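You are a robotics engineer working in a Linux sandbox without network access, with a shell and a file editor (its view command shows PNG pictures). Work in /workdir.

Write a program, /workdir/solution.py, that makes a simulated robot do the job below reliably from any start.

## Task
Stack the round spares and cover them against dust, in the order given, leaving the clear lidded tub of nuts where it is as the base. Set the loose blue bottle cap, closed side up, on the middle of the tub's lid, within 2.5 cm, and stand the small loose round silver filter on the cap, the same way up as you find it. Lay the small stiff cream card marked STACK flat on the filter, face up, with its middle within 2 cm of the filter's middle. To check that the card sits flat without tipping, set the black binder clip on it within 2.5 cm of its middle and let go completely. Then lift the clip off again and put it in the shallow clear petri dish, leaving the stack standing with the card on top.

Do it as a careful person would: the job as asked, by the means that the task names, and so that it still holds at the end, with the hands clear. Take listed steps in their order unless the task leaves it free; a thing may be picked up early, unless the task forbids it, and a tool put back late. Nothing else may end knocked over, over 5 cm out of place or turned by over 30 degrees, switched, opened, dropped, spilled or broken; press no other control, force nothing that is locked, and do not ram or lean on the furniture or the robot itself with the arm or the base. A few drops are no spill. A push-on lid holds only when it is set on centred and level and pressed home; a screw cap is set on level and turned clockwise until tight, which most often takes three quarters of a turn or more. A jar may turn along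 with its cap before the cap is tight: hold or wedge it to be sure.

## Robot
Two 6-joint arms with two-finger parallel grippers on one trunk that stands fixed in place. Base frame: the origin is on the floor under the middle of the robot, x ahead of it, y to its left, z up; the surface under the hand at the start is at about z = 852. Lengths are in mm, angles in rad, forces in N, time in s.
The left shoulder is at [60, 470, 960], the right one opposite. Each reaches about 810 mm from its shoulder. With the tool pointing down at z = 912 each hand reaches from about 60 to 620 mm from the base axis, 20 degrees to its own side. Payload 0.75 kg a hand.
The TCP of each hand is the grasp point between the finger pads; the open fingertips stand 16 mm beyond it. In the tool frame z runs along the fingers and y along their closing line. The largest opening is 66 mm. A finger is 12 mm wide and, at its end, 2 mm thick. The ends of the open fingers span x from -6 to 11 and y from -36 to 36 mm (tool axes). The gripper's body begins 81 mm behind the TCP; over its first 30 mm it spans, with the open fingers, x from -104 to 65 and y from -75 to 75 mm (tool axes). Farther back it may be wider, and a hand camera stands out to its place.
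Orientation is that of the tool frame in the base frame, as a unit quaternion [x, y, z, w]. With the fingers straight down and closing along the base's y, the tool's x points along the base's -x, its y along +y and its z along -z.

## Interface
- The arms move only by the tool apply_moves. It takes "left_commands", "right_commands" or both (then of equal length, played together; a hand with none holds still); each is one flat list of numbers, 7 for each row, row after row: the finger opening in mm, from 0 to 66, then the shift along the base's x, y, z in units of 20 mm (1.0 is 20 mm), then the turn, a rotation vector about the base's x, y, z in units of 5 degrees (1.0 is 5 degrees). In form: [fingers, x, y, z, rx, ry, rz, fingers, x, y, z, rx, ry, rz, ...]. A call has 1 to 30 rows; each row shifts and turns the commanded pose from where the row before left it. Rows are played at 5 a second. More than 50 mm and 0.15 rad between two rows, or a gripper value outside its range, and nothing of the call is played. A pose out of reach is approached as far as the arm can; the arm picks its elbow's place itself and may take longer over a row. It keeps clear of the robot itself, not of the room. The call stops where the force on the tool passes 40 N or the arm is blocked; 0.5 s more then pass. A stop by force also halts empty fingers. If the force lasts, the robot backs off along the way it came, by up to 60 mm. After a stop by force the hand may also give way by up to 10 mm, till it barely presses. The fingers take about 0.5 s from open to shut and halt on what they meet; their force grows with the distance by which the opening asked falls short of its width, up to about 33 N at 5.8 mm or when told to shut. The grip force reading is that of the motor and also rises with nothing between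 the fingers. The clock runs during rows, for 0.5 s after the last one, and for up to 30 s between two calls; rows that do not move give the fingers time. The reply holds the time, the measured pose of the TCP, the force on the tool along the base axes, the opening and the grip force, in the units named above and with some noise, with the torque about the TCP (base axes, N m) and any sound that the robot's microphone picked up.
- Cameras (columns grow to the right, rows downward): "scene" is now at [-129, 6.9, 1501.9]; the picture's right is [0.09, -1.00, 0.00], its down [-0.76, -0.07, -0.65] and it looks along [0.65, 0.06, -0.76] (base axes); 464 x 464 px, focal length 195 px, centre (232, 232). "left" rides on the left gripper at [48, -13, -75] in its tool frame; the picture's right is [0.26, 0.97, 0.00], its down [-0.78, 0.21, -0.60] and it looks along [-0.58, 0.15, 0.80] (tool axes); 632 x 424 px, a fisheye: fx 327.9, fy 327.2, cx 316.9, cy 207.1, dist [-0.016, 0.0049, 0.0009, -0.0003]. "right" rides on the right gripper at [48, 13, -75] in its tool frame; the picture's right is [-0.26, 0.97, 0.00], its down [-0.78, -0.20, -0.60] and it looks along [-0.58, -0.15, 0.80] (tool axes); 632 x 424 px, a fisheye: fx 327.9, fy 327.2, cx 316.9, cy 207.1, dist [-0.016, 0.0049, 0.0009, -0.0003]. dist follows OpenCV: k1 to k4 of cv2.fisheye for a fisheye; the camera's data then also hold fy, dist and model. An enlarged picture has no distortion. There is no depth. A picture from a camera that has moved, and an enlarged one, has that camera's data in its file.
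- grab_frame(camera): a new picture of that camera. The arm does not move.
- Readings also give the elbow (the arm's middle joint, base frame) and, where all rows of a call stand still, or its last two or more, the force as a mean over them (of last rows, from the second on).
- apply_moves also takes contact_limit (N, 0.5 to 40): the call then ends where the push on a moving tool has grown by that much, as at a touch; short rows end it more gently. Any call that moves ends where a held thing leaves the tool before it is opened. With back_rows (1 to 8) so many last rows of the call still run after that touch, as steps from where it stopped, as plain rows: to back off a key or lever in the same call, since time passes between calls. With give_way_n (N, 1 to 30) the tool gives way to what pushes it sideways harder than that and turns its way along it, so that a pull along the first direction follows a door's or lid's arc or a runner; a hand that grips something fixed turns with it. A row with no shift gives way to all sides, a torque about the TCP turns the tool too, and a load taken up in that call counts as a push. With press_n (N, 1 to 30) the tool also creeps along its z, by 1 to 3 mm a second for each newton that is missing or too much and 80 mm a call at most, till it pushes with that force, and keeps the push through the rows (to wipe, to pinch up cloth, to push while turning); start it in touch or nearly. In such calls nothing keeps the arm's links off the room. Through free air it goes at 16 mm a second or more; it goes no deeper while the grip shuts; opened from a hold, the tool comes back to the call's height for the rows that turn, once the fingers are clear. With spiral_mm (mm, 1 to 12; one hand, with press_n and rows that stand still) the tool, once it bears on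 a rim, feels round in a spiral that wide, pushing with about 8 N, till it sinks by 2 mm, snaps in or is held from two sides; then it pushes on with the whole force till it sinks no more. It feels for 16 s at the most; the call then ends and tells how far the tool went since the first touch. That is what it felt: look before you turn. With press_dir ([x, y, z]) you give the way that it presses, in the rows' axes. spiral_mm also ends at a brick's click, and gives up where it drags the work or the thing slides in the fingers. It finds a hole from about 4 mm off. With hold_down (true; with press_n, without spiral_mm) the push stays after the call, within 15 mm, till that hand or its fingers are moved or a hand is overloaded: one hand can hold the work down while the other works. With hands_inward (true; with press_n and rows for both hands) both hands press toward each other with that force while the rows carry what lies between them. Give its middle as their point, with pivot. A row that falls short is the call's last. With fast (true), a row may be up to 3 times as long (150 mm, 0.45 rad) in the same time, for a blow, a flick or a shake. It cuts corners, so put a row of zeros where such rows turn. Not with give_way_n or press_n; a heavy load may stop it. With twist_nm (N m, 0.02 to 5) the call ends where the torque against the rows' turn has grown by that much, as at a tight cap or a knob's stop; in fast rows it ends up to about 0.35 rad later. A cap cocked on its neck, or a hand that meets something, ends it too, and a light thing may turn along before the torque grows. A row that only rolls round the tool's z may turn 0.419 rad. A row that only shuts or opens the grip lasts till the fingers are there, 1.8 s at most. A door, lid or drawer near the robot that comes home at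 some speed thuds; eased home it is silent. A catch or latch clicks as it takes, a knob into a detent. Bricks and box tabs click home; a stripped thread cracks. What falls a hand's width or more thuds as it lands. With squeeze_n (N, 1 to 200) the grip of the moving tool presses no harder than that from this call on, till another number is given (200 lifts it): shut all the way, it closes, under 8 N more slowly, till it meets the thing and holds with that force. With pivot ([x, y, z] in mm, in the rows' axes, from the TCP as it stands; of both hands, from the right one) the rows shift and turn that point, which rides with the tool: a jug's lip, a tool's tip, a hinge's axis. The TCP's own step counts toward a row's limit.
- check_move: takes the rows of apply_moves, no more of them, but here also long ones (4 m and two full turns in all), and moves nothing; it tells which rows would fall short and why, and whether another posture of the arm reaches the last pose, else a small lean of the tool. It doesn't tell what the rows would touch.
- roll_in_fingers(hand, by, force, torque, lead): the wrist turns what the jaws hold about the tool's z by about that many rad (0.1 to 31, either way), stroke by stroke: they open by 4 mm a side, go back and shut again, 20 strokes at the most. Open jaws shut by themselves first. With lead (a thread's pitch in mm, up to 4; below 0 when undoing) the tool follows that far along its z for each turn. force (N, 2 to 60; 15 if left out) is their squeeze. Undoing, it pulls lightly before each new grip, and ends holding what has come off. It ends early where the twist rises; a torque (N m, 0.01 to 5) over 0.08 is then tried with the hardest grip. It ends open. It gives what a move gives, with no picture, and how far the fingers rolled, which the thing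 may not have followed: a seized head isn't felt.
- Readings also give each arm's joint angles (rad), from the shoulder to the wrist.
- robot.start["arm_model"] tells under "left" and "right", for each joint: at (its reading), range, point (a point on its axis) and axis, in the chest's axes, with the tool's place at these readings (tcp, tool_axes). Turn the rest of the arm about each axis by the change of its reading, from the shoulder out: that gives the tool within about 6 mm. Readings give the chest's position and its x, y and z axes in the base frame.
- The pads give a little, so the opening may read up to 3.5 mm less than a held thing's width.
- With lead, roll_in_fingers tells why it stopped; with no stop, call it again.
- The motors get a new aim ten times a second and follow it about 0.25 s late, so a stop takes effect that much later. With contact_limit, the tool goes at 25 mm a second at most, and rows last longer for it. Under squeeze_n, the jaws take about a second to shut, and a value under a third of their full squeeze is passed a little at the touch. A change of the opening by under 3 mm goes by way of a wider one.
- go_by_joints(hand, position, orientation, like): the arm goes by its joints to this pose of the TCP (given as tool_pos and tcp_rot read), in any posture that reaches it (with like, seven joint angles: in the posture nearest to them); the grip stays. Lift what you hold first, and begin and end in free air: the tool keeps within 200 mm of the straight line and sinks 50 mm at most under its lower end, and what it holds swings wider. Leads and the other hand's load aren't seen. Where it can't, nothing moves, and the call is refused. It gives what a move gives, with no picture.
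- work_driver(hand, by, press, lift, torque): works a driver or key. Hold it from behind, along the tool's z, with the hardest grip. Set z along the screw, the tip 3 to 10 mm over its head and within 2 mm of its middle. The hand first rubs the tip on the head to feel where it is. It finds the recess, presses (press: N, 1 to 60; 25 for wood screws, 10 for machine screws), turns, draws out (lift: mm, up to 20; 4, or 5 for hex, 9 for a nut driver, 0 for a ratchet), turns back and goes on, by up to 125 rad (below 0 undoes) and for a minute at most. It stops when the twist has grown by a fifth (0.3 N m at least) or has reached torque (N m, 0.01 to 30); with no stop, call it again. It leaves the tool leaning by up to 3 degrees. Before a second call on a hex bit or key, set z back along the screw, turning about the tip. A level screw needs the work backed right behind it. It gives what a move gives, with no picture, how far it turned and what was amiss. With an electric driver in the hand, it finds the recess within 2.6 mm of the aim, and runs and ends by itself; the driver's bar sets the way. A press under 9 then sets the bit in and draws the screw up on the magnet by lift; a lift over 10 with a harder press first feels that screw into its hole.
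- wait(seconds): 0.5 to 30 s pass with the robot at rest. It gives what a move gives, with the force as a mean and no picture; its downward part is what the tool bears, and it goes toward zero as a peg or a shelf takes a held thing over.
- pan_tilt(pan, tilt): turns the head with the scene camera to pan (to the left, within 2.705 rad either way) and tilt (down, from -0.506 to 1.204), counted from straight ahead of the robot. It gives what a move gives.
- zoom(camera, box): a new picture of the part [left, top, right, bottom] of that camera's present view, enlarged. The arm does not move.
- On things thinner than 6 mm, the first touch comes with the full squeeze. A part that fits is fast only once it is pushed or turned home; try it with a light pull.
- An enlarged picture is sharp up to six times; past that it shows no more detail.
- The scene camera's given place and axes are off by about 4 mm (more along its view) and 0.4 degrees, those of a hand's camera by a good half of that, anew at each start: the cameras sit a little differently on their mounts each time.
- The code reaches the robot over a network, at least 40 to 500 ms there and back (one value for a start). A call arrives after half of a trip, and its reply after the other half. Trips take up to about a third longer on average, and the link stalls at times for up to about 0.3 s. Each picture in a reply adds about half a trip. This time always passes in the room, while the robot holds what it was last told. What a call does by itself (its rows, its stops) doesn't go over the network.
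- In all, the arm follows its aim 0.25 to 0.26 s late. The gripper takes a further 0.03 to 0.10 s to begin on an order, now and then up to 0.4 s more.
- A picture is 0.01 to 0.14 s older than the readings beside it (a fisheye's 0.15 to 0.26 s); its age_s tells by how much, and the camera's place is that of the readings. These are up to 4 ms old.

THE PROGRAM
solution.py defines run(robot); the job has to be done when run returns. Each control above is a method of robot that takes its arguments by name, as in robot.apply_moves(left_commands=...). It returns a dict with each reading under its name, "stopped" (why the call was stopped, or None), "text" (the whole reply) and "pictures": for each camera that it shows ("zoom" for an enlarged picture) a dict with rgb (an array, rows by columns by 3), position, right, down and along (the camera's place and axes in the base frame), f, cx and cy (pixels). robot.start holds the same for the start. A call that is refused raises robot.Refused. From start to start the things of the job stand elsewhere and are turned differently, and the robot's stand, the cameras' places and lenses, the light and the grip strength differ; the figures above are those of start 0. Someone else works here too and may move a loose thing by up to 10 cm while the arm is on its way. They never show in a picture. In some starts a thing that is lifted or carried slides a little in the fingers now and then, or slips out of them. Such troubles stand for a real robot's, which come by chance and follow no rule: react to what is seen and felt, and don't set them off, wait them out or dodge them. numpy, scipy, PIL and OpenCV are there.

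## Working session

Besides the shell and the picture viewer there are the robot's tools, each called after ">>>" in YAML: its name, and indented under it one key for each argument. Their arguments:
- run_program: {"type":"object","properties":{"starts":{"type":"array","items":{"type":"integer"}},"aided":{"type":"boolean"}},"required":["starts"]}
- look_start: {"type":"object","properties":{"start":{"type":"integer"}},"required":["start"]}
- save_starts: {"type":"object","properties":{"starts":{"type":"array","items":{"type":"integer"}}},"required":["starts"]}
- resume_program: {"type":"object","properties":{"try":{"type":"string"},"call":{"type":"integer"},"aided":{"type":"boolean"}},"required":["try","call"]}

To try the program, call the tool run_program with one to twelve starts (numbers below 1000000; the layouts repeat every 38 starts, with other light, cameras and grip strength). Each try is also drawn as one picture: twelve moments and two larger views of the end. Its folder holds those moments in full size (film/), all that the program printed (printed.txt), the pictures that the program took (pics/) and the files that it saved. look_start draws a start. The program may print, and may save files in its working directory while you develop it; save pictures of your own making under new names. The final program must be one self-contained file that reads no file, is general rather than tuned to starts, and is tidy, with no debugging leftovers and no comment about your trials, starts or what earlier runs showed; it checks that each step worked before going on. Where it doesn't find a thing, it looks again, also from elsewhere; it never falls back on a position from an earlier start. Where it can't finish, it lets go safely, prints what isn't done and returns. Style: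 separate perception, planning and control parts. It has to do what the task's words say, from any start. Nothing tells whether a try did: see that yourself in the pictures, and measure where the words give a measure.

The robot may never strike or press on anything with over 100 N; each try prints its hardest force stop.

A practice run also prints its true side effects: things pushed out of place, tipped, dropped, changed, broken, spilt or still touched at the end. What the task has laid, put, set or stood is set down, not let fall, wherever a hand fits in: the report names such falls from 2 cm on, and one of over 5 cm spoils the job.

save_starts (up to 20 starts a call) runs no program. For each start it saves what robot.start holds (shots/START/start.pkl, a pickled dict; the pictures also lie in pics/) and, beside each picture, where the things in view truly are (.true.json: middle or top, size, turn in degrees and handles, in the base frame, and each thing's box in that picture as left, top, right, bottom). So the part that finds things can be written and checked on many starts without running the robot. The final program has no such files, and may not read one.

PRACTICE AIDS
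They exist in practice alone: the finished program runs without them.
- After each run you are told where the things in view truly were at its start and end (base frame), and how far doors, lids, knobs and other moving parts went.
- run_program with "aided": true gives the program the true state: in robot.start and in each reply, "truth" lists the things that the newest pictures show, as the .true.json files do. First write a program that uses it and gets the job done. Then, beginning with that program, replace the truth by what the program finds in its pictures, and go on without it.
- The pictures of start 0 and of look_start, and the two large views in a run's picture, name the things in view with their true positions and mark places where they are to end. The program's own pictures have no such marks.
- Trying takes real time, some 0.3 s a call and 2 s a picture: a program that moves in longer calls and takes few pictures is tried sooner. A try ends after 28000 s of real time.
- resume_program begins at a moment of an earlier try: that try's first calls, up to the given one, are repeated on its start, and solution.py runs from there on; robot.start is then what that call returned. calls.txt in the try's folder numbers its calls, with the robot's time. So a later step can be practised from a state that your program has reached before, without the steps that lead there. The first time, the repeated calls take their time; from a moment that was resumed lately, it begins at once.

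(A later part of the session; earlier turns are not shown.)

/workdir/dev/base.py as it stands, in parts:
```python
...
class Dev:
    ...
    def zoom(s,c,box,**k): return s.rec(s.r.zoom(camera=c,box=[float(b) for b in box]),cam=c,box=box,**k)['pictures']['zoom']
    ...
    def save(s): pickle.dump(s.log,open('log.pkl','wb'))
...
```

View /workdir/view/a.png

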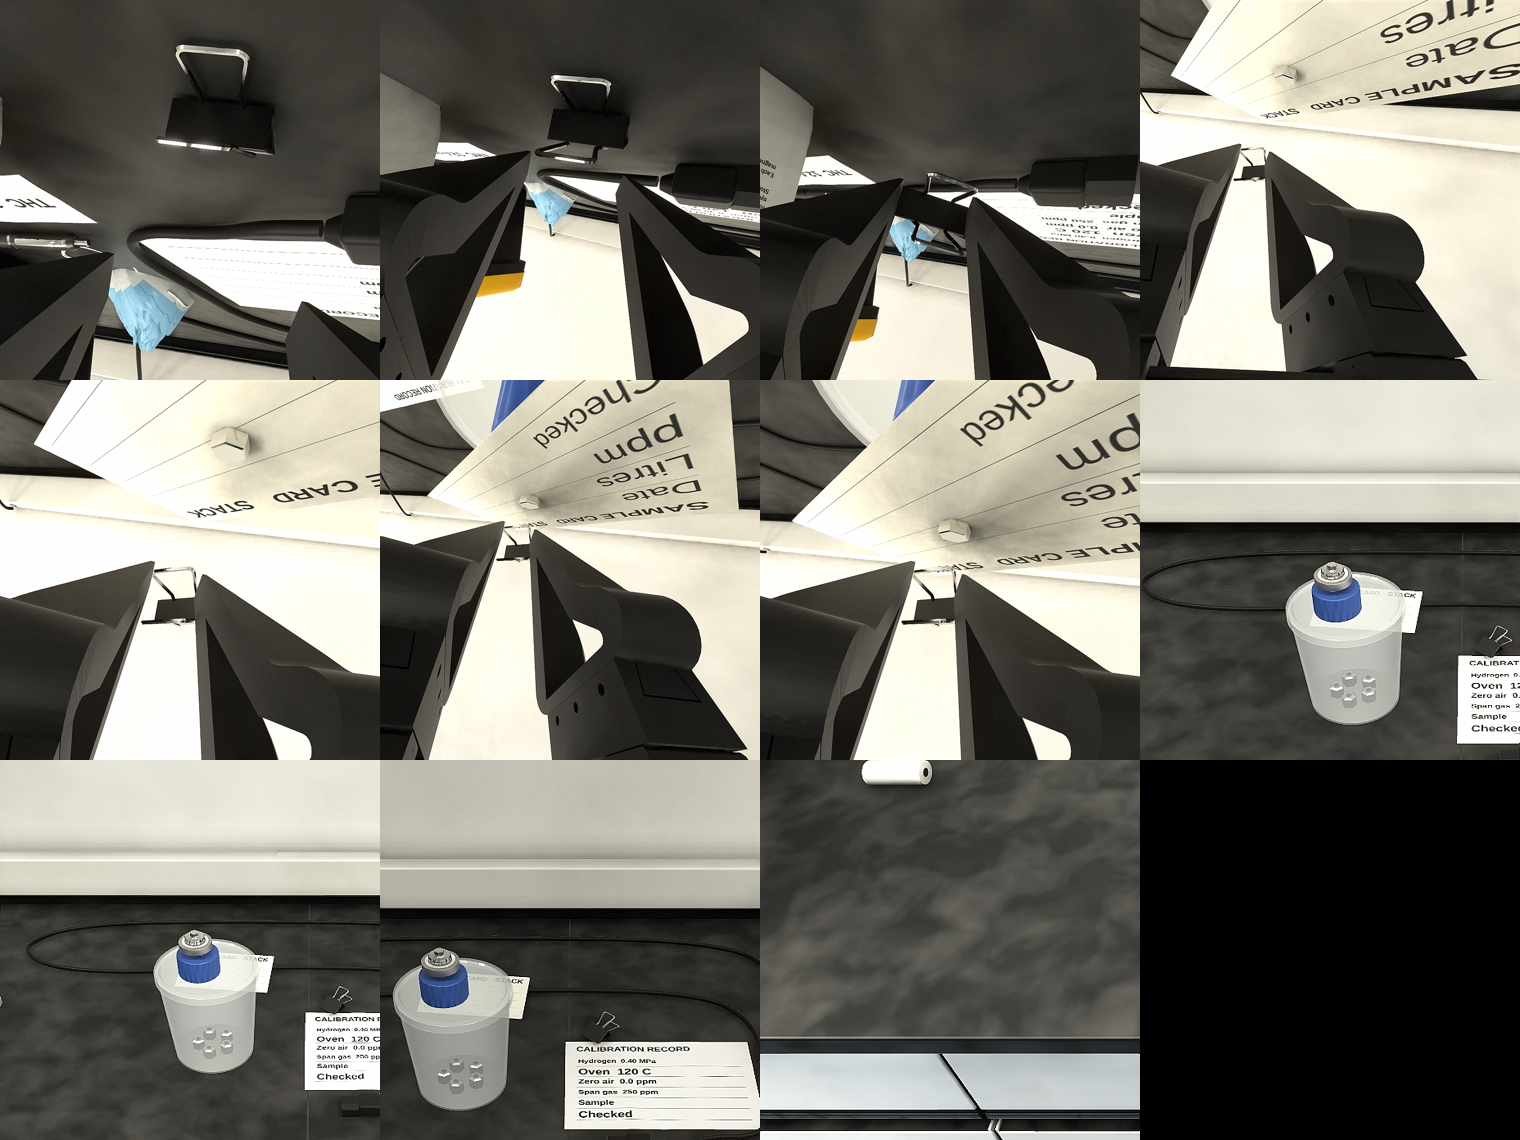

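```bash
cd /workdir; cp solution.py /workdir/solution_clean_042.py; python3 build.py dev; cat build.py; ls dev | tr '\n' ' '; cat src/*dev* 2>/dev/null | head -80
```

```text
"""build.py [dev]: dev keeps the lines marked '# dev' and appends the spy."""
import glob,sys
parts=[open(f).read().strip('\n') for f in sorted(glob.glob('/workdir/src/*.py'))]
full='\n\n\n'.join(parts)+'\n'
clean=''.join(l for l in full.splitlines(True) if not l.rstrip().endswith('# dev')).replace('miss = arm.settle(','arm.settle(')
open('/workdir/dev/sol.py','w').write(clean)
out=clean if len(sys.argv)<2 else full+'\n\n'+open('/workdir/dev/x_spy.py').read()+''.join('\n\n'+open(f).read() for f in sys.argv[2:])
open('/workdir/solution.py','w').write(out)
compile(out,'solution.py','exec')
__pycache__ base.py clipcard.pkl err0.py err1.py fit.py fit2.py fr.py held_cap.pkl held_clip.pkl held_filter.pkl heldfits_cap.pkl heldfits_clip.pkl heldfits_filter.pkl looks.py mkres.py print.npy reg.py reg2.py sol.py surveys.pkl t1.py t10.py t11.py t12.py t13.py t14.py t15.py t16.py t17.py t18.py t19.py t2.py t20.py t21.py t22.py t23.py t24.py t25.py t26.py t27.py t28.py t29.py t3.py t30.py t31.py t32.py t33.py t34.py t35.py t36.py t37.py t38.py t39.py t4.py t40.py t41.py t42.py t43.py t44.py t45.py t5.py t50.py t51.py t52.py t53.py t54.py t54_0.pkl t54_1.pkl t55.py t56.py t57.py t58.py t59.py t6.py t60.py t61.py t62.py t63.py t64.py t65.py t66.py t7.py t8.py t9.py util.py x1.py x10.py x11.py x12.py x13.py x2.py x3.py x4.py x5.py x6.py x7.py x8.py x9.py x_common.py x_spy.py x_state.py 
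```

>>> run_program:
  starts: [102]
  aided: true

```text
start 102: the program ran to its end; ended at 398 s after 212 calls; force stops 0; side effects: none; picture: runs/043_start102/film.png
truly, at the start (base frame, mm): cap middle [600.0, 250.0, 865.0], turned -90.0 degrees; tub lid middle [667.0, 120.0, 973.0], turned 95.0 degrees; spare filter middle [445.0, 288.0, 863.0], turned 107.0 degrees; sample card middle [420.0, -205.0, 918.0], turned -90.0 degrees; binder clip middle [490.0, -99.0, 858.0], turned -108.0 degrees; weighing dish top [411.0, 152.0, 856.0], turned -149.0 degrees; pump button middle [273.0, 747.0, 1042.0], slid to -0.0 (shut 0.0, open 2.0); right lid latch middle [297.0, 685.0, 978.0], turned to 90.0 degrees (shut 0.0, open 90.0); read key middle [293.0, 805.0, 1128.0], slid to -0.0 (shut 0.0, open 2.0); span key middle [293.0, 842.0, 1128.0], slid to -0.0 (shut 0.0, open 2.0); printer flap middle [272.0, 796.0, 985.0], turned to -0.0 degrees (shut 0.0, open 80.0); print button middle [275.0, 843.0, 1042.0], slid to -0.0 (shut 0.0, open 2.0); zero key middle [294.0, 880.0, 1128.0], slid to -0.0 (shut 0.0, open 2.0); ignite key middle [295.0, 917.0, 1128.0], slid to -0.0 (shut 0.0, open 2.0); power button middle [275.0, 813.0, 914.0], slid to -0.0 (shut 0.0, open 2.0); analyser lid middle [330.0, 932.0, 1181.0], turned to 183.5 degrees (shut 0.0, open 184.0)
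truly, at the end (base frame, mm): cap middle [654.0, 125.0, 987.0], turned -82.0 degrees; tub lid middle [666.0, 120.0, 973.0], turned 95.0 degrees; spare filter middle [653.0, 126.0, 1011.0], turned 77.0 degrees; sample card middle [653.0, 126.0, 1023.0], turned -60.0 degrees; binder clip middle [411.0, 150.0, 862.0], turned -105.0 degrees; weighing dish top [410.0, 149.0, 856.0], turned -149.0 degrees; left toolbox latch middle [582.0, -389.0, 991.0], turned to -0.0 degrees (shut 0.0, open 100.0); box of nitrile gloves middle [420.0, -270.0, 885.0], turned -90.0 degrees; right lid latch middle [297.0, 685.0, 978.0], turned to 90.0 degrees (shut 0.0, open 90.0); clip jaw middle [411.0, 149.0, 868.0], turned to -0.0 degrees (shut 0.0, open 35.0); petri dish middle [410.0, 149.0, 859.0], turned -149.0 degrees
truly, parts that move: pump button slides from 0 (shut) to 2 (open) mm: -0 at the start, -0 to -0 on the way, -0 at the end; right lid latch turns from 0 (shut) to 90 (open) degrees: 90 at the start, 90 to 90 on the way, 90 at the end; read key slides from 0 (shut) to 2 (open) mm: -0 at the start, -0 to -0 on the way, -0 at the end; span key slides from 0 (shut) to 2 (open) mm: -0 at the start, -0 to -0 on the way, -0 at the end; printer flap turns from 0 (shut) to 80 (open) degrees: -0 at the start, -0 to -0 on the way, -0 at the end; print button slides from 0 (shut) to 2 (open) mm: -0 at the start, -0 to -0 on the way, -0 at the end; zero key slides from 0 (shut) to 2 (open) mm: -0 at the start, -0 to -0 on the way, -0 at the end; ignite key slides from 0 (shut) to 2 (open) mm: -0 at the start, -0 to -0 on the way, -0 at the end
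Done: set the cap on the tub's lid (11 mm off the middle)
Done: stand the filter on the cap (1 mm off the middle)
Done: lay the card on the filter (0 mm off the middle)
Done: set the clip on the card and let go (2 mm off the middle)
Done: put the clip in the dish (3 mm off the middle)
Done: leave the stack standing with the card on top (1 mm off the middle)
The stack stands with the card on top, and the clip is in the dish.
```

```bash
cd /workdir; tail -42 runs/043_start102/log.txt | cut -c1-220; cat dev/x_spy.py; cat > solution.py <<'E'
import numpy as np
def run(robot):
    def show(r):
        print({k: r[k] for k in ('t','left_tool_pos','left_tcp_rot','left_force','left_grip_width','left_joint angles') if k in r})
    show(robot.start)
    r = robot.zoom(camera='scene', box=[170,170,250,250])
    for t in r.get('truth', []):
        if any(w in str(t.get('name', t)) for w in ('card','clip','filter')): print({k:v for k,v in t.items() if k!='box'})
    r = robot.grab_frame(camera='left')
    robot.wait(seconds=2)
    r = robot.zoom(camera='scene', box=[170,170,250,250])
    for t in r.get('truth', []):
        if any(w in str(t.get('name', t)) for w in ('card','clip','filter')): print({k:v for k,v in t.items() if k!='box'})
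E
```

```text
[159 t295 v52] TRUE lifted ('clip', ([489.0, -95.0, 899.0], -133.0, 5, [890.0, 907.0])) ('card', ([654.0, 126.0, 1023.0], -60.0, 0, [1022.0, 1023.0]))
[160 t295 v53] held clip 0.45 [-0.15 -1.27  2.67] [-0.13 -0.17  0.2 ] 25.80
[160 t295 v53] place clip 1.72
[162 t301 v54] close card 0.72 [-1.82  0.37  0.48] -0.03
[163 t301 v55] held clip 0.52 [0.21 0.25 1.02] [ 0.03 -1.47  1.53] 25.80
[170 t313 v55] settle 1.75
[171 t313 v56] close card 0.64 [-0.36  0.06 -0.18] 0.04
[172 t313 v57] held clip 0.52 [ 0.81 -0.27  1.07] [0.   0.   0.04] 25.60
[173 t317 v57] eased [ 0.78 -1.66  2.16]
[174 t317 v58] TRUE down ('clip', ([652.0, 125.0, 1030.0], -115.0, 2, [1023.0, 1038.0])) ('card', ([654.0, 126.0, 1023.0], -60.0, 0, [1022.0, 1023.0]))
[178 t330 v59] scene card 0.88 [-0.02 -0.01  0.  ] -0.10
[179 t330 v60] scene clip 0.52 [ 1.55 -2.84  0.  ] 2.47
[179 t330 v60] DONE clip card
[179 t330 v60] TRUE done ('clip', ([652.0, 125.0, 1029.0], -115.0, 0, [1022.0, 1035.0])) ('card', ([654.0, 126.0, 1023.0], -60.0, 0, [1022.0, 1023.0]))
[180 t330 v61] scene clip 0.52 [-0.16  0.19  0.  ] -2.95
[181 t330 v62] scene card 0.89 [-0.01 -0.01  0.  ] 0.07
[182 t330 v63] scene dish 0.60 [ 0.14 -0.06  0.  ] 0.00
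[182 t330 v63] plan clip 3.24
[184 t342 v64] close clip 0.40 [-0.05  0.77  0.34] -3.98
[185 t345 v64] force left [-24.1, 13.1, -7.0] q3 0.86
[188 t350 v64] settle 1.16
[189 t350 v65] close clip 0.55 [-1.79  0.35  0.77] 2.48
[190 t354 v65] eased [ 0.57  0.49 -0.49]
[193 t359 v65] dipped [-1.66  1.25 -0.82]
[194 t360 v65] width 25.40
[197 t365 v66] TRUE lifted ('clip', ([642.0, 128.0, 1061.0], -115.0, 1, [1054.0, 1068.0])) ('card', ([653.0, 126.0, 1023.0], -60.0, 0, [1022.0, 1023.0]))
[198 t365 v67] held clip 0.47 [-0.27 -1.2   0.06] [-0.29  0.06 -0.03] 25.40
[198 t365 v67] place clip 2.61
[201 t376 v68] close dish 0.67 [ 0.44 -0.74  0.06] 0.00
[202 t376 v69] held clip 0.54 [ 0.31  0.13 -0.68] [ 0.05 -0.02 -0.01] 25.40
[203 t380 v69] settle 0.50
[204 t380 v70] close dish 0.54 [ 1.18  0.02 -0.16] 0.00
[205 t380 v71] held clip 0.51 [ 0.11  0.2  -0.06] [0.05 0.   0.04] 25.40
[206 t384 v71] eased [ 1.5  -1.65  2.03]
[207 t384 v72] TRUE down ('clip', ([411.0, 151.0, 862.0], -104.0, 1, [856.0, 868.0])) ('card', ([653.0, 126.0, 1023.0], -60.0, 0, [1022.0, 1023.0]))
[211 t398 v73] scene clip 0.72 [ 4.28 -3.58  0.  ] 0.44
[211 t398 v73] DONE clip dish
[211 t398 v73] TRUE done ('clip', ([411.0, 150.0, 862.0], -105.0, 0, [856.0, 868.0])) ('card', ([653.0, 126.0, 1023.0], -60.0, 0, [1022.0, 1023.0]))
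[212 t398 v74] scene card 0.88 [-0.51  0.55  0.  ] 0.02
[212 t398 v74] DONE card filter
[212 t398 v74] TRUE done ('card', ([653.0, 126.0, 1023.0], -60.0, 0, [1022.0, 1023.0])) ('filter', ([653.0, 126.0, 1011.0], 77.0, 0, [1000.0, 1022.0]))
[212 t398 v74] cpu 63.00
import pickle, time, json
np.set_printoptions(suppress=True,linewidth=200,precision=2)
D=np.radians
LOG=open('log.txt','a'); STATE={'views':[],'n':0}
NAMES={'tub':'tub lid','cap':'cap','filter':'spare filter','card':'sample card','clip':'binder clip','dish':'weighing dish','glove box':'box of nitrile gloves'}
def note(*a):
    l=STATE.get('link')
    print('[%d t%.0f v%d]'%(STATE['n'],l.readings['t'] if l else 0,len(STATE['views'])-1),*[('%.2f'%x if isinstance(x,float) else x) for x in a],file=LOG,flush=True)
def conv(o):
    if isinstance(o,View): return {'__view':1,**{k:conv(v) for k,v in o.__dict__.items()}}
    if isinstance(o,Pose): return {'__pose':1,'at':o.at,'axes':o.axes}
    if isinstance(o,(list,tuple)): return [conv(x) for x in o]
    if isinstance(o,dict): return {k:conv(v) for k,v in o.items()}
    return o
def dumpviews(name,obj): pickle.dump(conv(obj),open(name,'wb'))
def spy(job):
    link=job.link; STATE['link']=link; STATE['job']=job
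    link.truths={t['name']:t for t in link.robot.start.get('truth') or []}
    call=link.call
    def c(*a,**k):
        STATE['n']+=1
        r=call(*a,**k)
        for t in r.get('truth') or []: link.truths[t['name']]=t
        if a[0]=='apply_moves':
            s='left' if 'left_commands' in k else 'right'; F=r[s+'_force']
            if norm(np.array(F))>27 or r['stopped']: note('force',s,F,'q3',r[s+'_joint angles'][3])
        return r
    link.call=c
    eyes=job.scout.eyes; close=eyes.close_up
    def cu(camera,shape,pose):
        v=close(camera,shape,pose)
        STATE['views'].append({'view':v,'shape':shape.name,'pose':pose,'truth':dict(link.truths),'hand':{s:a.pose for s,a in job.mover.arms.items()},'n':STATE['n']}); return v
    eyes.close_up=cu
def true(job,shape):
    t=job.link.truths.get(NAMES[shape.name])
    return t and (t.get('centre') or t.get('top'),t['yaw'],t.get('tilt'),t.get('foot_top_z'))
def probe(what,shape):
    job=STATE['job']
    if not job.link.truths: return
    if what!='done':
        side=[s for s in SIDES if job.mover.loads[s]]
        job.scout.eyes.close_up('scene',shape,job.room.places.get(shape) or job.mover.arms[side[0] if side else 'left'].pose)
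    note('TRUE',what,*[(s.name,true(job,s)) for s in {CAP:[CAP,TUB],FILTER:[FILTER,CAP],CARD:[CARD,FILTER],CLIP:[CLIP,CARD]}[shape]])
def finish(job):
    note('cpu',time.process_time())
    dumpviews('views.pkl',{'looks':STATE['views'],'survey':job.scout.tiles,'errors':job.link.calibration.errors,'mounts':job.link.calibration.mounts,'places':{s.name:p for s,p in job.room.places.items()}})
```

>>> resume_program:
  try: "042_start102"
  call: 166
  aided: true

```text
start 102: the program ran to its end; ended at 314 s after 4 calls; force stops 0; side effects: binder clip is still touched; clip jaw is still touched; picture: runs/044_start102/film.png
truly, at the start (base frame, mm): cap middle [600.0, 250.0, 865.0], turned -90.0 degrees; tub lid middle [667.0, 120.0, 973.0], turned 95.0 degrees; spare filter middle [445.0, 288.0, 863.0], turned 107.0 degrees; sample card middle [420.0, -205.0, 918.0], turned -90.0 degrees; binder clip middle [490.0, -99.0, 858.0], turned -108.0 degrees; weighing dish top [411.0, 152.0, 856.0], turned -149.0 degrees; pump button middle [273.0, 747.0, 1042.0], slid to -0.0 (shut 0.0, open 2.0); right lid latch middle [297.0, 685.0, 978.0], turned to 90.0 degrees (shut 0.0, open 90.0); read key middle [293.0, 805.0, 1128.0], slid to -0.0 (shut 0.0, open 2.0); span key middle [293.0, 842.0, 1128.0], slid to -0.0 (shut 0.0, open 2.0); printer flap middle [272.0, 796.0, 985.0], turned to -0.0 degrees (shut 0.0, open 80.0); print button middle [275.0, 843.0, 1042.0], slid to -0.0 (shut 0.0, open 2.0); zero key middle [294.0, 880.0, 1128.0], slid to -0.0 (shut 0.0, open 2.0); ignite key middle [295.0, 917.0, 1128.0], slid to -0.0 (shut 0.0, open 2.0); power button middle [275.0, 813.0, 914.0], slid to -0.0 (shut 0.0, open 2.0); analyser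 lid middle [330.0, 932.0, 1181.0], turned to 183.5 degrees (shut 0.0, open 184.0)
truly, at the end (base frame, mm): cap middle [655.0, 127.0, 987.0], turned -81.0 degrees; tub lid middle [665.0, 121.0, 973.0], turned 95.0 degrees; spare filter middle [655.0, 128.0, 1011.0], turned 86.0 degrees; sample card middle [656.0, 132.0, 1022.0], turned -60.0 degrees; binder clip middle [671.0, 125.0, 1035.0], turned -93.0 degrees; weighing dish top [411.0, 152.0, 856.0], turned -149.0 degrees; clip jaw middle [670.0, 126.0, 1041.0], turned to -0.0 degrees (shut 0.0, open 35.0); tub of tube nuts middle [665.0, 121.0, 911.0], turned 95.0 degrees; tube nut middle [647.0, 125.0, 862.0], turned 118.0 degrees; tube nut middle [664.0, 140.0, 862.0], turned 95.0 degrees; tube nut middle [655.0, 104.0, 862.0], turned 141.0 degrees; tube nut middle [683.0, 128.0, 862.0], turned -173.0 degrees; tube nut middle [678.0, 106.0, 862.0], turned 164.0 degrees; mains connector middle [554.0, -61.0, 860.0], turned 0.0 degrees; calibration record middle [662.0, -97.0, 852.0], its own corners [[588.0, 8.0, 852.0], [588.0, -202.0, 852.0], [736.0, -202.0, 852.0], [736.0, 8.0, 853.0]], 100% lying open; petri dish middle [411.0, 152.0, 859.0], turned -149.0 degrees
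truly, parts that move: pump button slides from 0 (shut) to 2 (open) mm: -0 at the start, -0 to -0 on the way, -0 at the end; right lid latch turns from 0 (shut) to 90 (open) degrees: 90 at the start, 90 to 90 on the way, 90 at the end; read key slides from 0 (shut) to 2 (open) mm: -0 at the start, -0 to -0 on the way, -0 at the end; span key slides from 0 (shut) to 2 (open) mm: -0 at the start, -0 to -0 on the way, -0 at the end; printer flap turns from 0 (shut) to 80 (open) degrees: -0 at the start, -0 to -0 on the way, -0 at the end; print button slides from 0 (shut) to 2 (open) mm: -0 at the start, -0 to -0 on the way, -0 at the end; zero key slides from 0 (shut) to 2 (open) mm: -0 at the start, -0 to -0 on the way, -0 at the end; ignite key slides from 0 (shut) to 2 (open) mm: -0 at the start, -0 to -0 on the way, -0 at the end
{'t': 310.5, 'left_tool_pos': [652.2, 130.5, 1039.7], 'left_tcp_rot': [0.258, 0.88, -0.102, 0.385], 'left_force': [8.9, -5.4, 2.7], 'left_grip_width': 17.0, 'left_joint angles': [0.513, 0.695, 0.0, 0.796, 0.03, 0.833, -0.066]}
{'name': 'spare filter', 'centre': [655.0, 128.0, 1011.0], 'size': [37.0, 37.0, 22.0], 'yaw': 86.0, 'tilt': 0, 'foot_top_z': [1000.0, 1022.0]}
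{'name': 'sample card', 'centre': [656.0, 131.0, 1022.0], 'size': [127.0, 76.0, 0.0], 'yaw': -60.0, 'tilt': 0, 'foot_top_z': [1022.0, 1023.0]}
{'name': 'binder clip', 'centre': [671.0, 125.0, 1035.0], 'size': [26.0, 41.0, 13.0], 'yaw': -92.0, 'tilt': 20, 'foot_top_z': [1021.0, 1049.0]}
{'name': 'clip jaw', 'centre': [670.0, 126.0, 1041.0], 'handles': [[650.0, 127.0, 1045.0]], 'moves': 'turns', 'axis': [-0.03, -0.98, 0.18], 'pivot': [671.0, 126.0, 1040.0], 'now': -0.0, 'shut_open': [0.0, 35.0]}
{'name': 'spare filter', 'centre': [655.0, 128.0, 1011.0], 'size': [37.0, 37.0, 22.0], 'yaw': 86.0, 'tilt': 0, 'foot_top_z': [1000.0, 1022.0]}
{'name': 'sample card', 'centre': [656.0, 132.0, 1022.0], 'size': [127.0, 76.0, 0.0], 'yaw': -60.0, 'tilt': 0, 'foot_top_z': [1022.0, 1023.0]}
{'name': 'binder clip', 'centre': [671.0, 125.0, 1035.0], 'size': [26.0, 41.0, 13.0], 'yaw': -93.0, 'tilt': 20, 'foot_top_z': [1021.0, 1049.0]}
{'name': 'clip jaw', 'centre': [670.0, 126.0, 1041.0], 'handles': [[650.0, 128.0, 1045.0]], 'moves': 'turns', 'axis': [-0.04, -0.98, 0.19], 'pivot': [671.0, 126.0, 1040.0], 'now': -0.0, 'shut_open': [0.0, 35.0]}
```

```bash
cd /workdir; python3 - <<'E'
from PIL import Image
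import glob
names=['175','180','189','192']
ims=[Image.open(glob.glob(f'runs/042_start102/pics/{n}_*.png')[0]).convert('RGB').resize((640,640)) for n in names]
W=Image.new('RGB',(1280,1280))
for i,im in enumerate(ims): W.paste(im.point(lambda v:int(255*(v/255)**0.6)),(640*(i%2),640*(i//2)))
W.save('view/a.png')
E
cat src/70_scout.py src/40_eyes.py
```

```text
# ======================================================================================
# Keeping track of the things
# ======================================================================================

SURVEY_POSES = {
    "left": [((350, 270, 1090), (-35, 0, 0)), ((330, 330, 1060), (-10, 15, 45)), ((400, 180, 1070), (-65, 20, -40)),
             ((500, 300, 1080), (-25, 30, 0)), ((420, 40, 1100), (-35, 45, 60)), ((380, 60, 1090), (-80, 35, -50)),
             ((300, 200, 1060), (-50, 5, 0))],
    "right": [((320, -170, 1090), (50, 0, 0)), ((340, -80, 1070), (65, 15, 40)), ((330, -130, 1060), (25, 20, -45)),
              ((460, -230, 1110), (25, 5, 0)), ((420, -60, 1090), (50, 35, 0)), ((330, -20, 1080), (70, 25, -60))]}
LOOKOUTS = [  # a hand, its pose, and the middle of the part of the bench that it sees from there
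    ("right", ((470, -270, 1100), (15, 5, 0)), (580.0, -240.0)),
    ("right", ((430, -90, 1100), (42, 18, 0)), (540.0, 0.0)),
    ("right", ((290, -170, 1100), (40, 0, 0)), (370.0, -100.0)),
    ("left", ((500, 230, 1110), (-25, 15, 0)), (640.0, 170.0)),
    ("left", ((300, 170, 1100), (-45, 0, 0)), (380.0, 100.0)),
    ("left", ((340, 370, 1100), (-15, 0, 0)), (450.0, 340.0))]
HOLDERS = {CAP: (TUB,), FILTER: (TUB, CAP), CARD: (FILTER,), CLIP: (TUB, CARD, DISH, BOX)}
SIGHT = Pose(PINCH, about_y(-0.48))  # in the hand's frame, with z along the line of sight of its camera
IN_HAND = {  # how far a thing may have shifted along, and turned about, those axes
    CAP: (3.0, 0.7, 1.2, 0.02, 0.1, 0.02), FILTER: (3.0, 0.7, 1.2, 0.02, 0.1, 0.02),
    CARD: (4.0, 0.3, 4.0, 0.03, 0.08, 0.02), CLIP: (3.0, 0.5, 0.6, 0.008, 0.008, 0.008)}


class Scout:
    """Finds out what is where, with whichever camera can tell."""

    def __init__(self, link, room, mover):
        self.link, self.room, self.mover = link, room, mover
        self.eyes = Eyes(link)
        self.tiles = []
        self.last_seen = {}
        self.screened = set()  # the things that only a hand's camera could find
        self.doubts = []  # things, and poses in which they seemed to be but were not met

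    def survey(self):
        """Map the bench, and calibrate the arms and the cameras on that map."""
        calibration = self.link.calibration
        self.link.call("pan_tilt", pan=0.0, tilt=0.75)
        wide = self.link.picture("scene")
        tiles = [self.link.enlarged("scene", wide.project(middle), 0.0) for middle in TILE_MIDDLES]
        calibration.set_map(tiles)
        for side in SIDES:
            matched = 0
            for pose in SURVEY_POSES[side]:
                self.mover.fly(side, hand_pose(*pose))
                matched += calibration.learn(self.link.picture(side), (15, 3) if matched else (40, 8, 3))
            self.mover.fly(side, hand_pose(*PARKED[side]))
        for view in list(calibration.sightings):
            calibration.learn(view, (3,))
        note('misfit', [round(calibration.misfit(side), 4) for side in SIDES], len(calibration.sightings))  # dev
        if max(map(calibration.misfit, SIDES)) > 0.01:
            raise Trouble("the cameras could not be calibrated")
        self.tiles = [calibration.corrected(view) for view in tiles]
        toolbox = find_toolbox(calibration.corrected(wide), self.room.bench)
        if toolbox:
            self.record(*toolbox)

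    def record(self, shape, pose):
        self.room.places[shape], self.last_seen[shape] = pose, pose.at
        self.screened.discard(shape)

    def doubt(self, shape):
        self.doubts.append((shape, self.room.places[shape]))
        self.screened.discard(shape)

    def locate(self, shape):
        """Make sure of a thing's place; if it is not where it was, search for it."""
        if shape in self.screened and shape in self.room.places:
            return
        known = self.room.places.pop(shape, None)
        if known:
            pose = self.remeasure("scene", shape, known)
            if pose:
                return self.record(shape, pose)
            support = self.room.support_of(shape, known.at)
            if support and shape is not CARD:
                self.locate(support)
        self.find(shape)

    def find(self, shape):
        """Search for a thing wherever it could be, from one viewpoint after another."""
        self.room.places.pop(shape, None)
        best, camera = Fit(None, 0.0), None
        for views in self._viewpoints(shape):
            fits = [fit for places in self._surfaces(shape) for fit in search(shape, views, places)]
            note('search', shape.name, views[0].camera, [(round(float(f.quality), 2), f.pose.at.round().tolist()) for f in sorted(fits, key=lambda f: -f.quality)[:3]])  # dev
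            if views[0].camera == "scene":  # a fit counts only in a picture that has all of it in view
                fits = [fit for pose in shortlist(shape, fits) for fit in candidates(
                    self.eyes.close_up("scene", shape, pose), shape, places_about(shape, pose.at, 4.0 * shape.step))]
                note('again', shape.name, [(round(float(f.quality), 2), f.pose.at.round().tolist()) for f in sorted(fits, key=lambda f: -f.quality)[:3]])  # dev
            for fit in fits:
                if self._belief(shape, fit) > best.quality:
                    best, camera = Fit(fit.pose, self._belief(shape, fit)), views[0].camera
            if best.quality > CONVINCING[shape]:
                break
        if best.quality < CONVINCING[shape] * (0.7 if shape in (CLIP, DISH, BOX) else 0.85):
            raise Trouble(f"the {shape.name} cannot be found")
        self.record(shape, best.pose)
        if camera != "scene":
            self.screened.add(shape)

    def remeasure(self, camera, shape, pose):
        """The thing's pose as this camera has it, if that is near the one expected; else None."""
        if camera == "scene":
            fit = self.eyes.measure(camera, shape, Leeway(pose, shape.standing(3.5)))
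            note('scene', shape.name, fit.quality, fit.pose.at - pose.at, np.degrees(wrap(fit.pose.yaw - pose.yaw)))  # dev
            laden = shape is CARD and self.room.support_of(CARD, pose.at) is FILTER  # the clip may hide some of it
            return fit.pose if self._belief(shape, fit) > (0.65 if laden else 0.8) * CONVINCING[shape] else None
        play, depth = (3.5, 3.5) if self.mover.arms[camera].pose.axes[2, 2] > -0.3 else (2.5, 1.5)
        fit = self.eyes.measure(camera, shape, Leeway(pose, shape.standing(play) + np.r_[depth * UP, 0.0, 0.0, 0.0]))
        note('close', shape.name, fit.quality, fit.pose.at - pose.at, np.degrees(wrap(fit.pose.yaw - pose.yaw)))  # dev
        return fit.pose if fit.quality > PRESENT else None

    def confirm(self, camera, shape, pose):
        """The same; it is a mishap if the thing seems to be gone, unless a search has led back to this place."""
        seen, known = self.remeasure(camera, shape, pose), self.room.places[shape]
        if seen or self._doubted(shape, known) or (shape is not CLIP and self.remeasure("scene", shape, known)):
            return seen or pose
        self.doubt(shape)
        raise Mishap(f"the {shape.name} is not where it was")

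    def grip_seen(self, side, offset):
        """The hand's pose in the frame of the thing that it holds, or None if that is not seen there.

        The hand's camera sees the card edge on, so that is left to the scene camera, to which the
        hand seems `offset` short of its readings."""
        shape, grip, _ = self.mover.loads[side]
        hand = self.mover.arms[side].pose
        camera, least, spreads = side, PRESENT, np.outer((0.35, 1.0, 2.5), IN_HAND[shape])
        if shape is CARD:
            hand, camera, least = hand.shifted(-offset), "scene", 0.5
        else:  # things slide down, across the line of sight; a fit far along that line would be a false one
            spreads[:, 2] = IN_HAND[shape][2]
        pose = hand @ grip.hand.inverse()
        fit = self.eyes.measure(camera, shape, *(Leeway(pose, spread, hand @ SIGHT) for spread in spreads))
        note('held', shape.name, fit.quality, pose.change_to(fit.pose)[:3], np.degrees(pose.change_to(fit.pose)[3:] @ hand.axes), self.mover.arms[side].width)  # dev
        return fit.pose.inverse() @ hand if fit.quality > least else None

    def _doubted(self, shape, pose):
        return sum(other is shape and is_same(shape, pose, place) for other, place in self.doubts)

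    def _belief(self, shape, fit):
        return fit.quality - 0.15 * self._doubted(shape, fit.pose)

    def _surfaces(self, shape):
        """The grids of places at which the thing could stand."""
        if shape is BOX:
            return [places_about(shape, np.r_[self.room.places[CARD].at[:2], self.room.bench], 120.0)]
        level = self.room.bench + (BOX.height if shape is CARD else 0.0)
        holders = HOLDERS.get(shape, ()) if shape in self.last_seen else ()
        return ([level_grid(SEARCH_AREA, level, shape.step).reshape(-1, 3)]
                + [places_about(shape, self.room.top_of(holder), holder.radius) for holder in holders
                   if holder in self.room.places])

    def _viewpoints(self, shape):
        """Sets of pictures to search, from the handiest to those for which a hand has to move."""
        hint = self.last_seen.get(shape)
        if shape is BOX:
            hint = self.room.places[CARD].at - BOX.height / 2 * UP
        if hint is None:
            yield self.tiles
            hint = self.room.places[BOX].at + [150.0, 0.0, 0.0] if BOX in self.room.places else TILE_MIDDLES.mean(0)
        else:
            yield [self.eyes.tile("scene", hint, min(150.0 + shape.radius, 210.0))]
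            yield [self.eyes.tile("scene", middle) for middle in TILE_MIDDLES]
        yield [self.eyes.tile("scene", middle + [90.0, 100.0, 0.0]) for middle in TILE_MIDDLES]
        for side, pose, middle in sorted(LOOKOUTS, key=lambda lookout: norm(lookout[2] - hint[:2])):
            if not self.mover.loads[side]:
                self.mover.travel(side, hand_pose(*pose))
                spots = np.r_[middle, self.room.bench] + 75.0 * spokes(4, 0.5)
                views = [self.eyes.tile(side, spot, 100.0) for spot in spots]
                self.mover.park(side)
                yield views
# ======================================================================================
# Perception: looking for the things and measuring them
# ======================================================================================

SEARCH_AREA = ((220.0, 780.0), (-400.0, 520.0))
TILE_MIDDLES = np.array([(x, y, BENCH_Z) for x, ys in ((360, (420, 220, 20, -180, -380)), (610, (420, 180, -60, -300)))
                         for y in ys])
CONVINCING = {TUB: 0.45, CAP: 0.38, FILTER: 0.45, CARD: 0.64, BOX: 0.26, CLIP: 0.38, DISH: 0.34}
PRESENT = 0.32  # the least quality of a fit from close by that bears out a thing's expected place
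LID_RIM, TOOLBOX_HEIGHT = 133.0, 185.0


def candidates(view, shape, places, count=4):
    """The likeliest poses, well apart, of a thing that stands at one of these places."""
    if shape is CARD:
        middle = places.mean(0)
        return [read_card(view, level_pose(middle), norm(places - middle).max(), np.radians(np.arange(0, 360, 2.5)))]
    image = EdgeImage(view, shape, np.median(places, axis=0))
    if shape is CLIP:
        busyness = image.busyness(places)
        places = places[busyness >= min(0.28, busyness.max())]
    yaws = np.arange(0.0, max(shape.symmetry, 0.01), 1.5 * shape.step / shape.radius)
    scores = image.agreement(yaws, places)
    found = []
    for _ in range(count):
        turn, place = np.unravel_index(scores.argmax(), scores.shape)
        if scores[turn, place] < 0.05:
            break
        leeway = Leeway(level_pose(places[place], yaws[turn]), shape.standing(1.5 * shape.step))
        fit = refine(image, leeway, (shape.step, 0.5 * shape.step, 0.5))[0]
        found.append(Fit(fit.pose, (0.6 * fit.quality + 0.4 * scores[turn, place]) * image.plainness(fit.pose)))
        scores[np.ix_(np.abs(wrap(yaws - yaws[turn])) < 0.6, norm(places - places[place]) < 12.0)] = 0.0
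    return found


def search(shape, views, places):
    """The poses at which the thing seems to stand, each place judged in the picture that holds it best."""
    middles = places + shape.height / 2 * UP
    best = np.argmin([np.abs(view.project(middles) - view.size / 2).max(-1) for view in views], axis=0)
    fits = []
    for number, view in enumerate(views):
        chosen = places[(best == number) & view.shows(middles)]
        chosen = chosen[colour_fits(view, shape, chosen)] if len(chosen) else chosen
        fits += candidates(view, shape, chosen) if len(chosen) else []
    return fits


def places_about(shape, middle, reach):
    places = level_grid([(value - reach, value + reach) for value in middle[:2]], middle[2], shape.step)
    return places[norm(places - middle) < reach]


def shortlist(shape, fits, count=3):
    """The poses of the best fits that lie apart from each other."""
    least, poses = 0.6 * max([0.8 * CONVINCING[shape], *(fit.quality for fit in fits)]), []
    for fit in sorted(fits, key=lambda fit: -fit.quality):
        if fit.quality > least and all(norm(fit.pose.at - pose.at) > 3.0 * shape.step for pose in poses):
            poses.append(fit.pose)
    return poses[:count]


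def find_toolbox(view, bench):
    """A block that holds the toolbox, by its yellow lid, and the block's pose; None if none is in view."""
    red, green, blue = view.rgb.astype(float).transpose(2, 0, 1)
    yellow = ((red > 2.0 * blue + 25.0) & (green > 1.5 * blue + 10.0) & (red > green)).astype(np.uint8)
    count, labels, sizes, _ = cv2.connectedComponentsWithStats(cv2.morphologyEx(yellow, cv2.MORPH_OPEN, disc(2)))
    if count < 2 or sizes[1:, cv2.CC_STAT_AREA].max() < 400:
        return None
    lid = view.on_level(np.argwhere(labels == 1 + sizes[1:, cv2.CC_STAT_AREA].argmax())[:, ::-1], bench + LID_RIM)
    low, high = lid.min(0)[:2], lid.max(0)[:2]
    return (Shape("toolbox", norm(high - low) / 2, TOOLBOX_HEIGHT, half=tuple((high - low) / 2)),
            level_pose(np.r_[(low + high) / 2, bench]))


def is_same(shape, pose, other):
    return norm(pose.at - other.at) < 8.0 and abs(wrap(pose.yaw - other.yaw, shape.symmetry or 0.1)) < 0.3


class Eyes:
    """Takes the pictures and measures things in them."""

    def __init__(self, link):
        self.link = link

    def tile(self, camera, middle, reach=110.0):
        return self.link.close_up(camera, middle + reach * spokes(8))

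    def close_up(self, camera, shape, pose):
        return self.link.close_up(camera, pose.outward(shape.bounds(10.0)))

    def measure(self, camera, shape, *leeways):
        """The thing's pose in a new picture; each of the ever wider leeways has to give a clearly better fit."""
        pose = leeways[0].pose
        image = EdgeImage(self.close_up(camera, shape, pose), shape, pose.at)
        fits = [best_fit(image, leeway) for leeway in leeways]
        fit = best_of(Fit(fit.pose, fit.quality - 0.05 * rank) for rank, fit in enumerate(fits))
        if shape is CARD and camera == "scene" and fit.quality < 0.6:  # glare can wipe out its edges
            return best_of([fit, read_card(image.view, pose, 12.0, np.radians(np.arange(-12.0, 12.5)))])
        return fit
```

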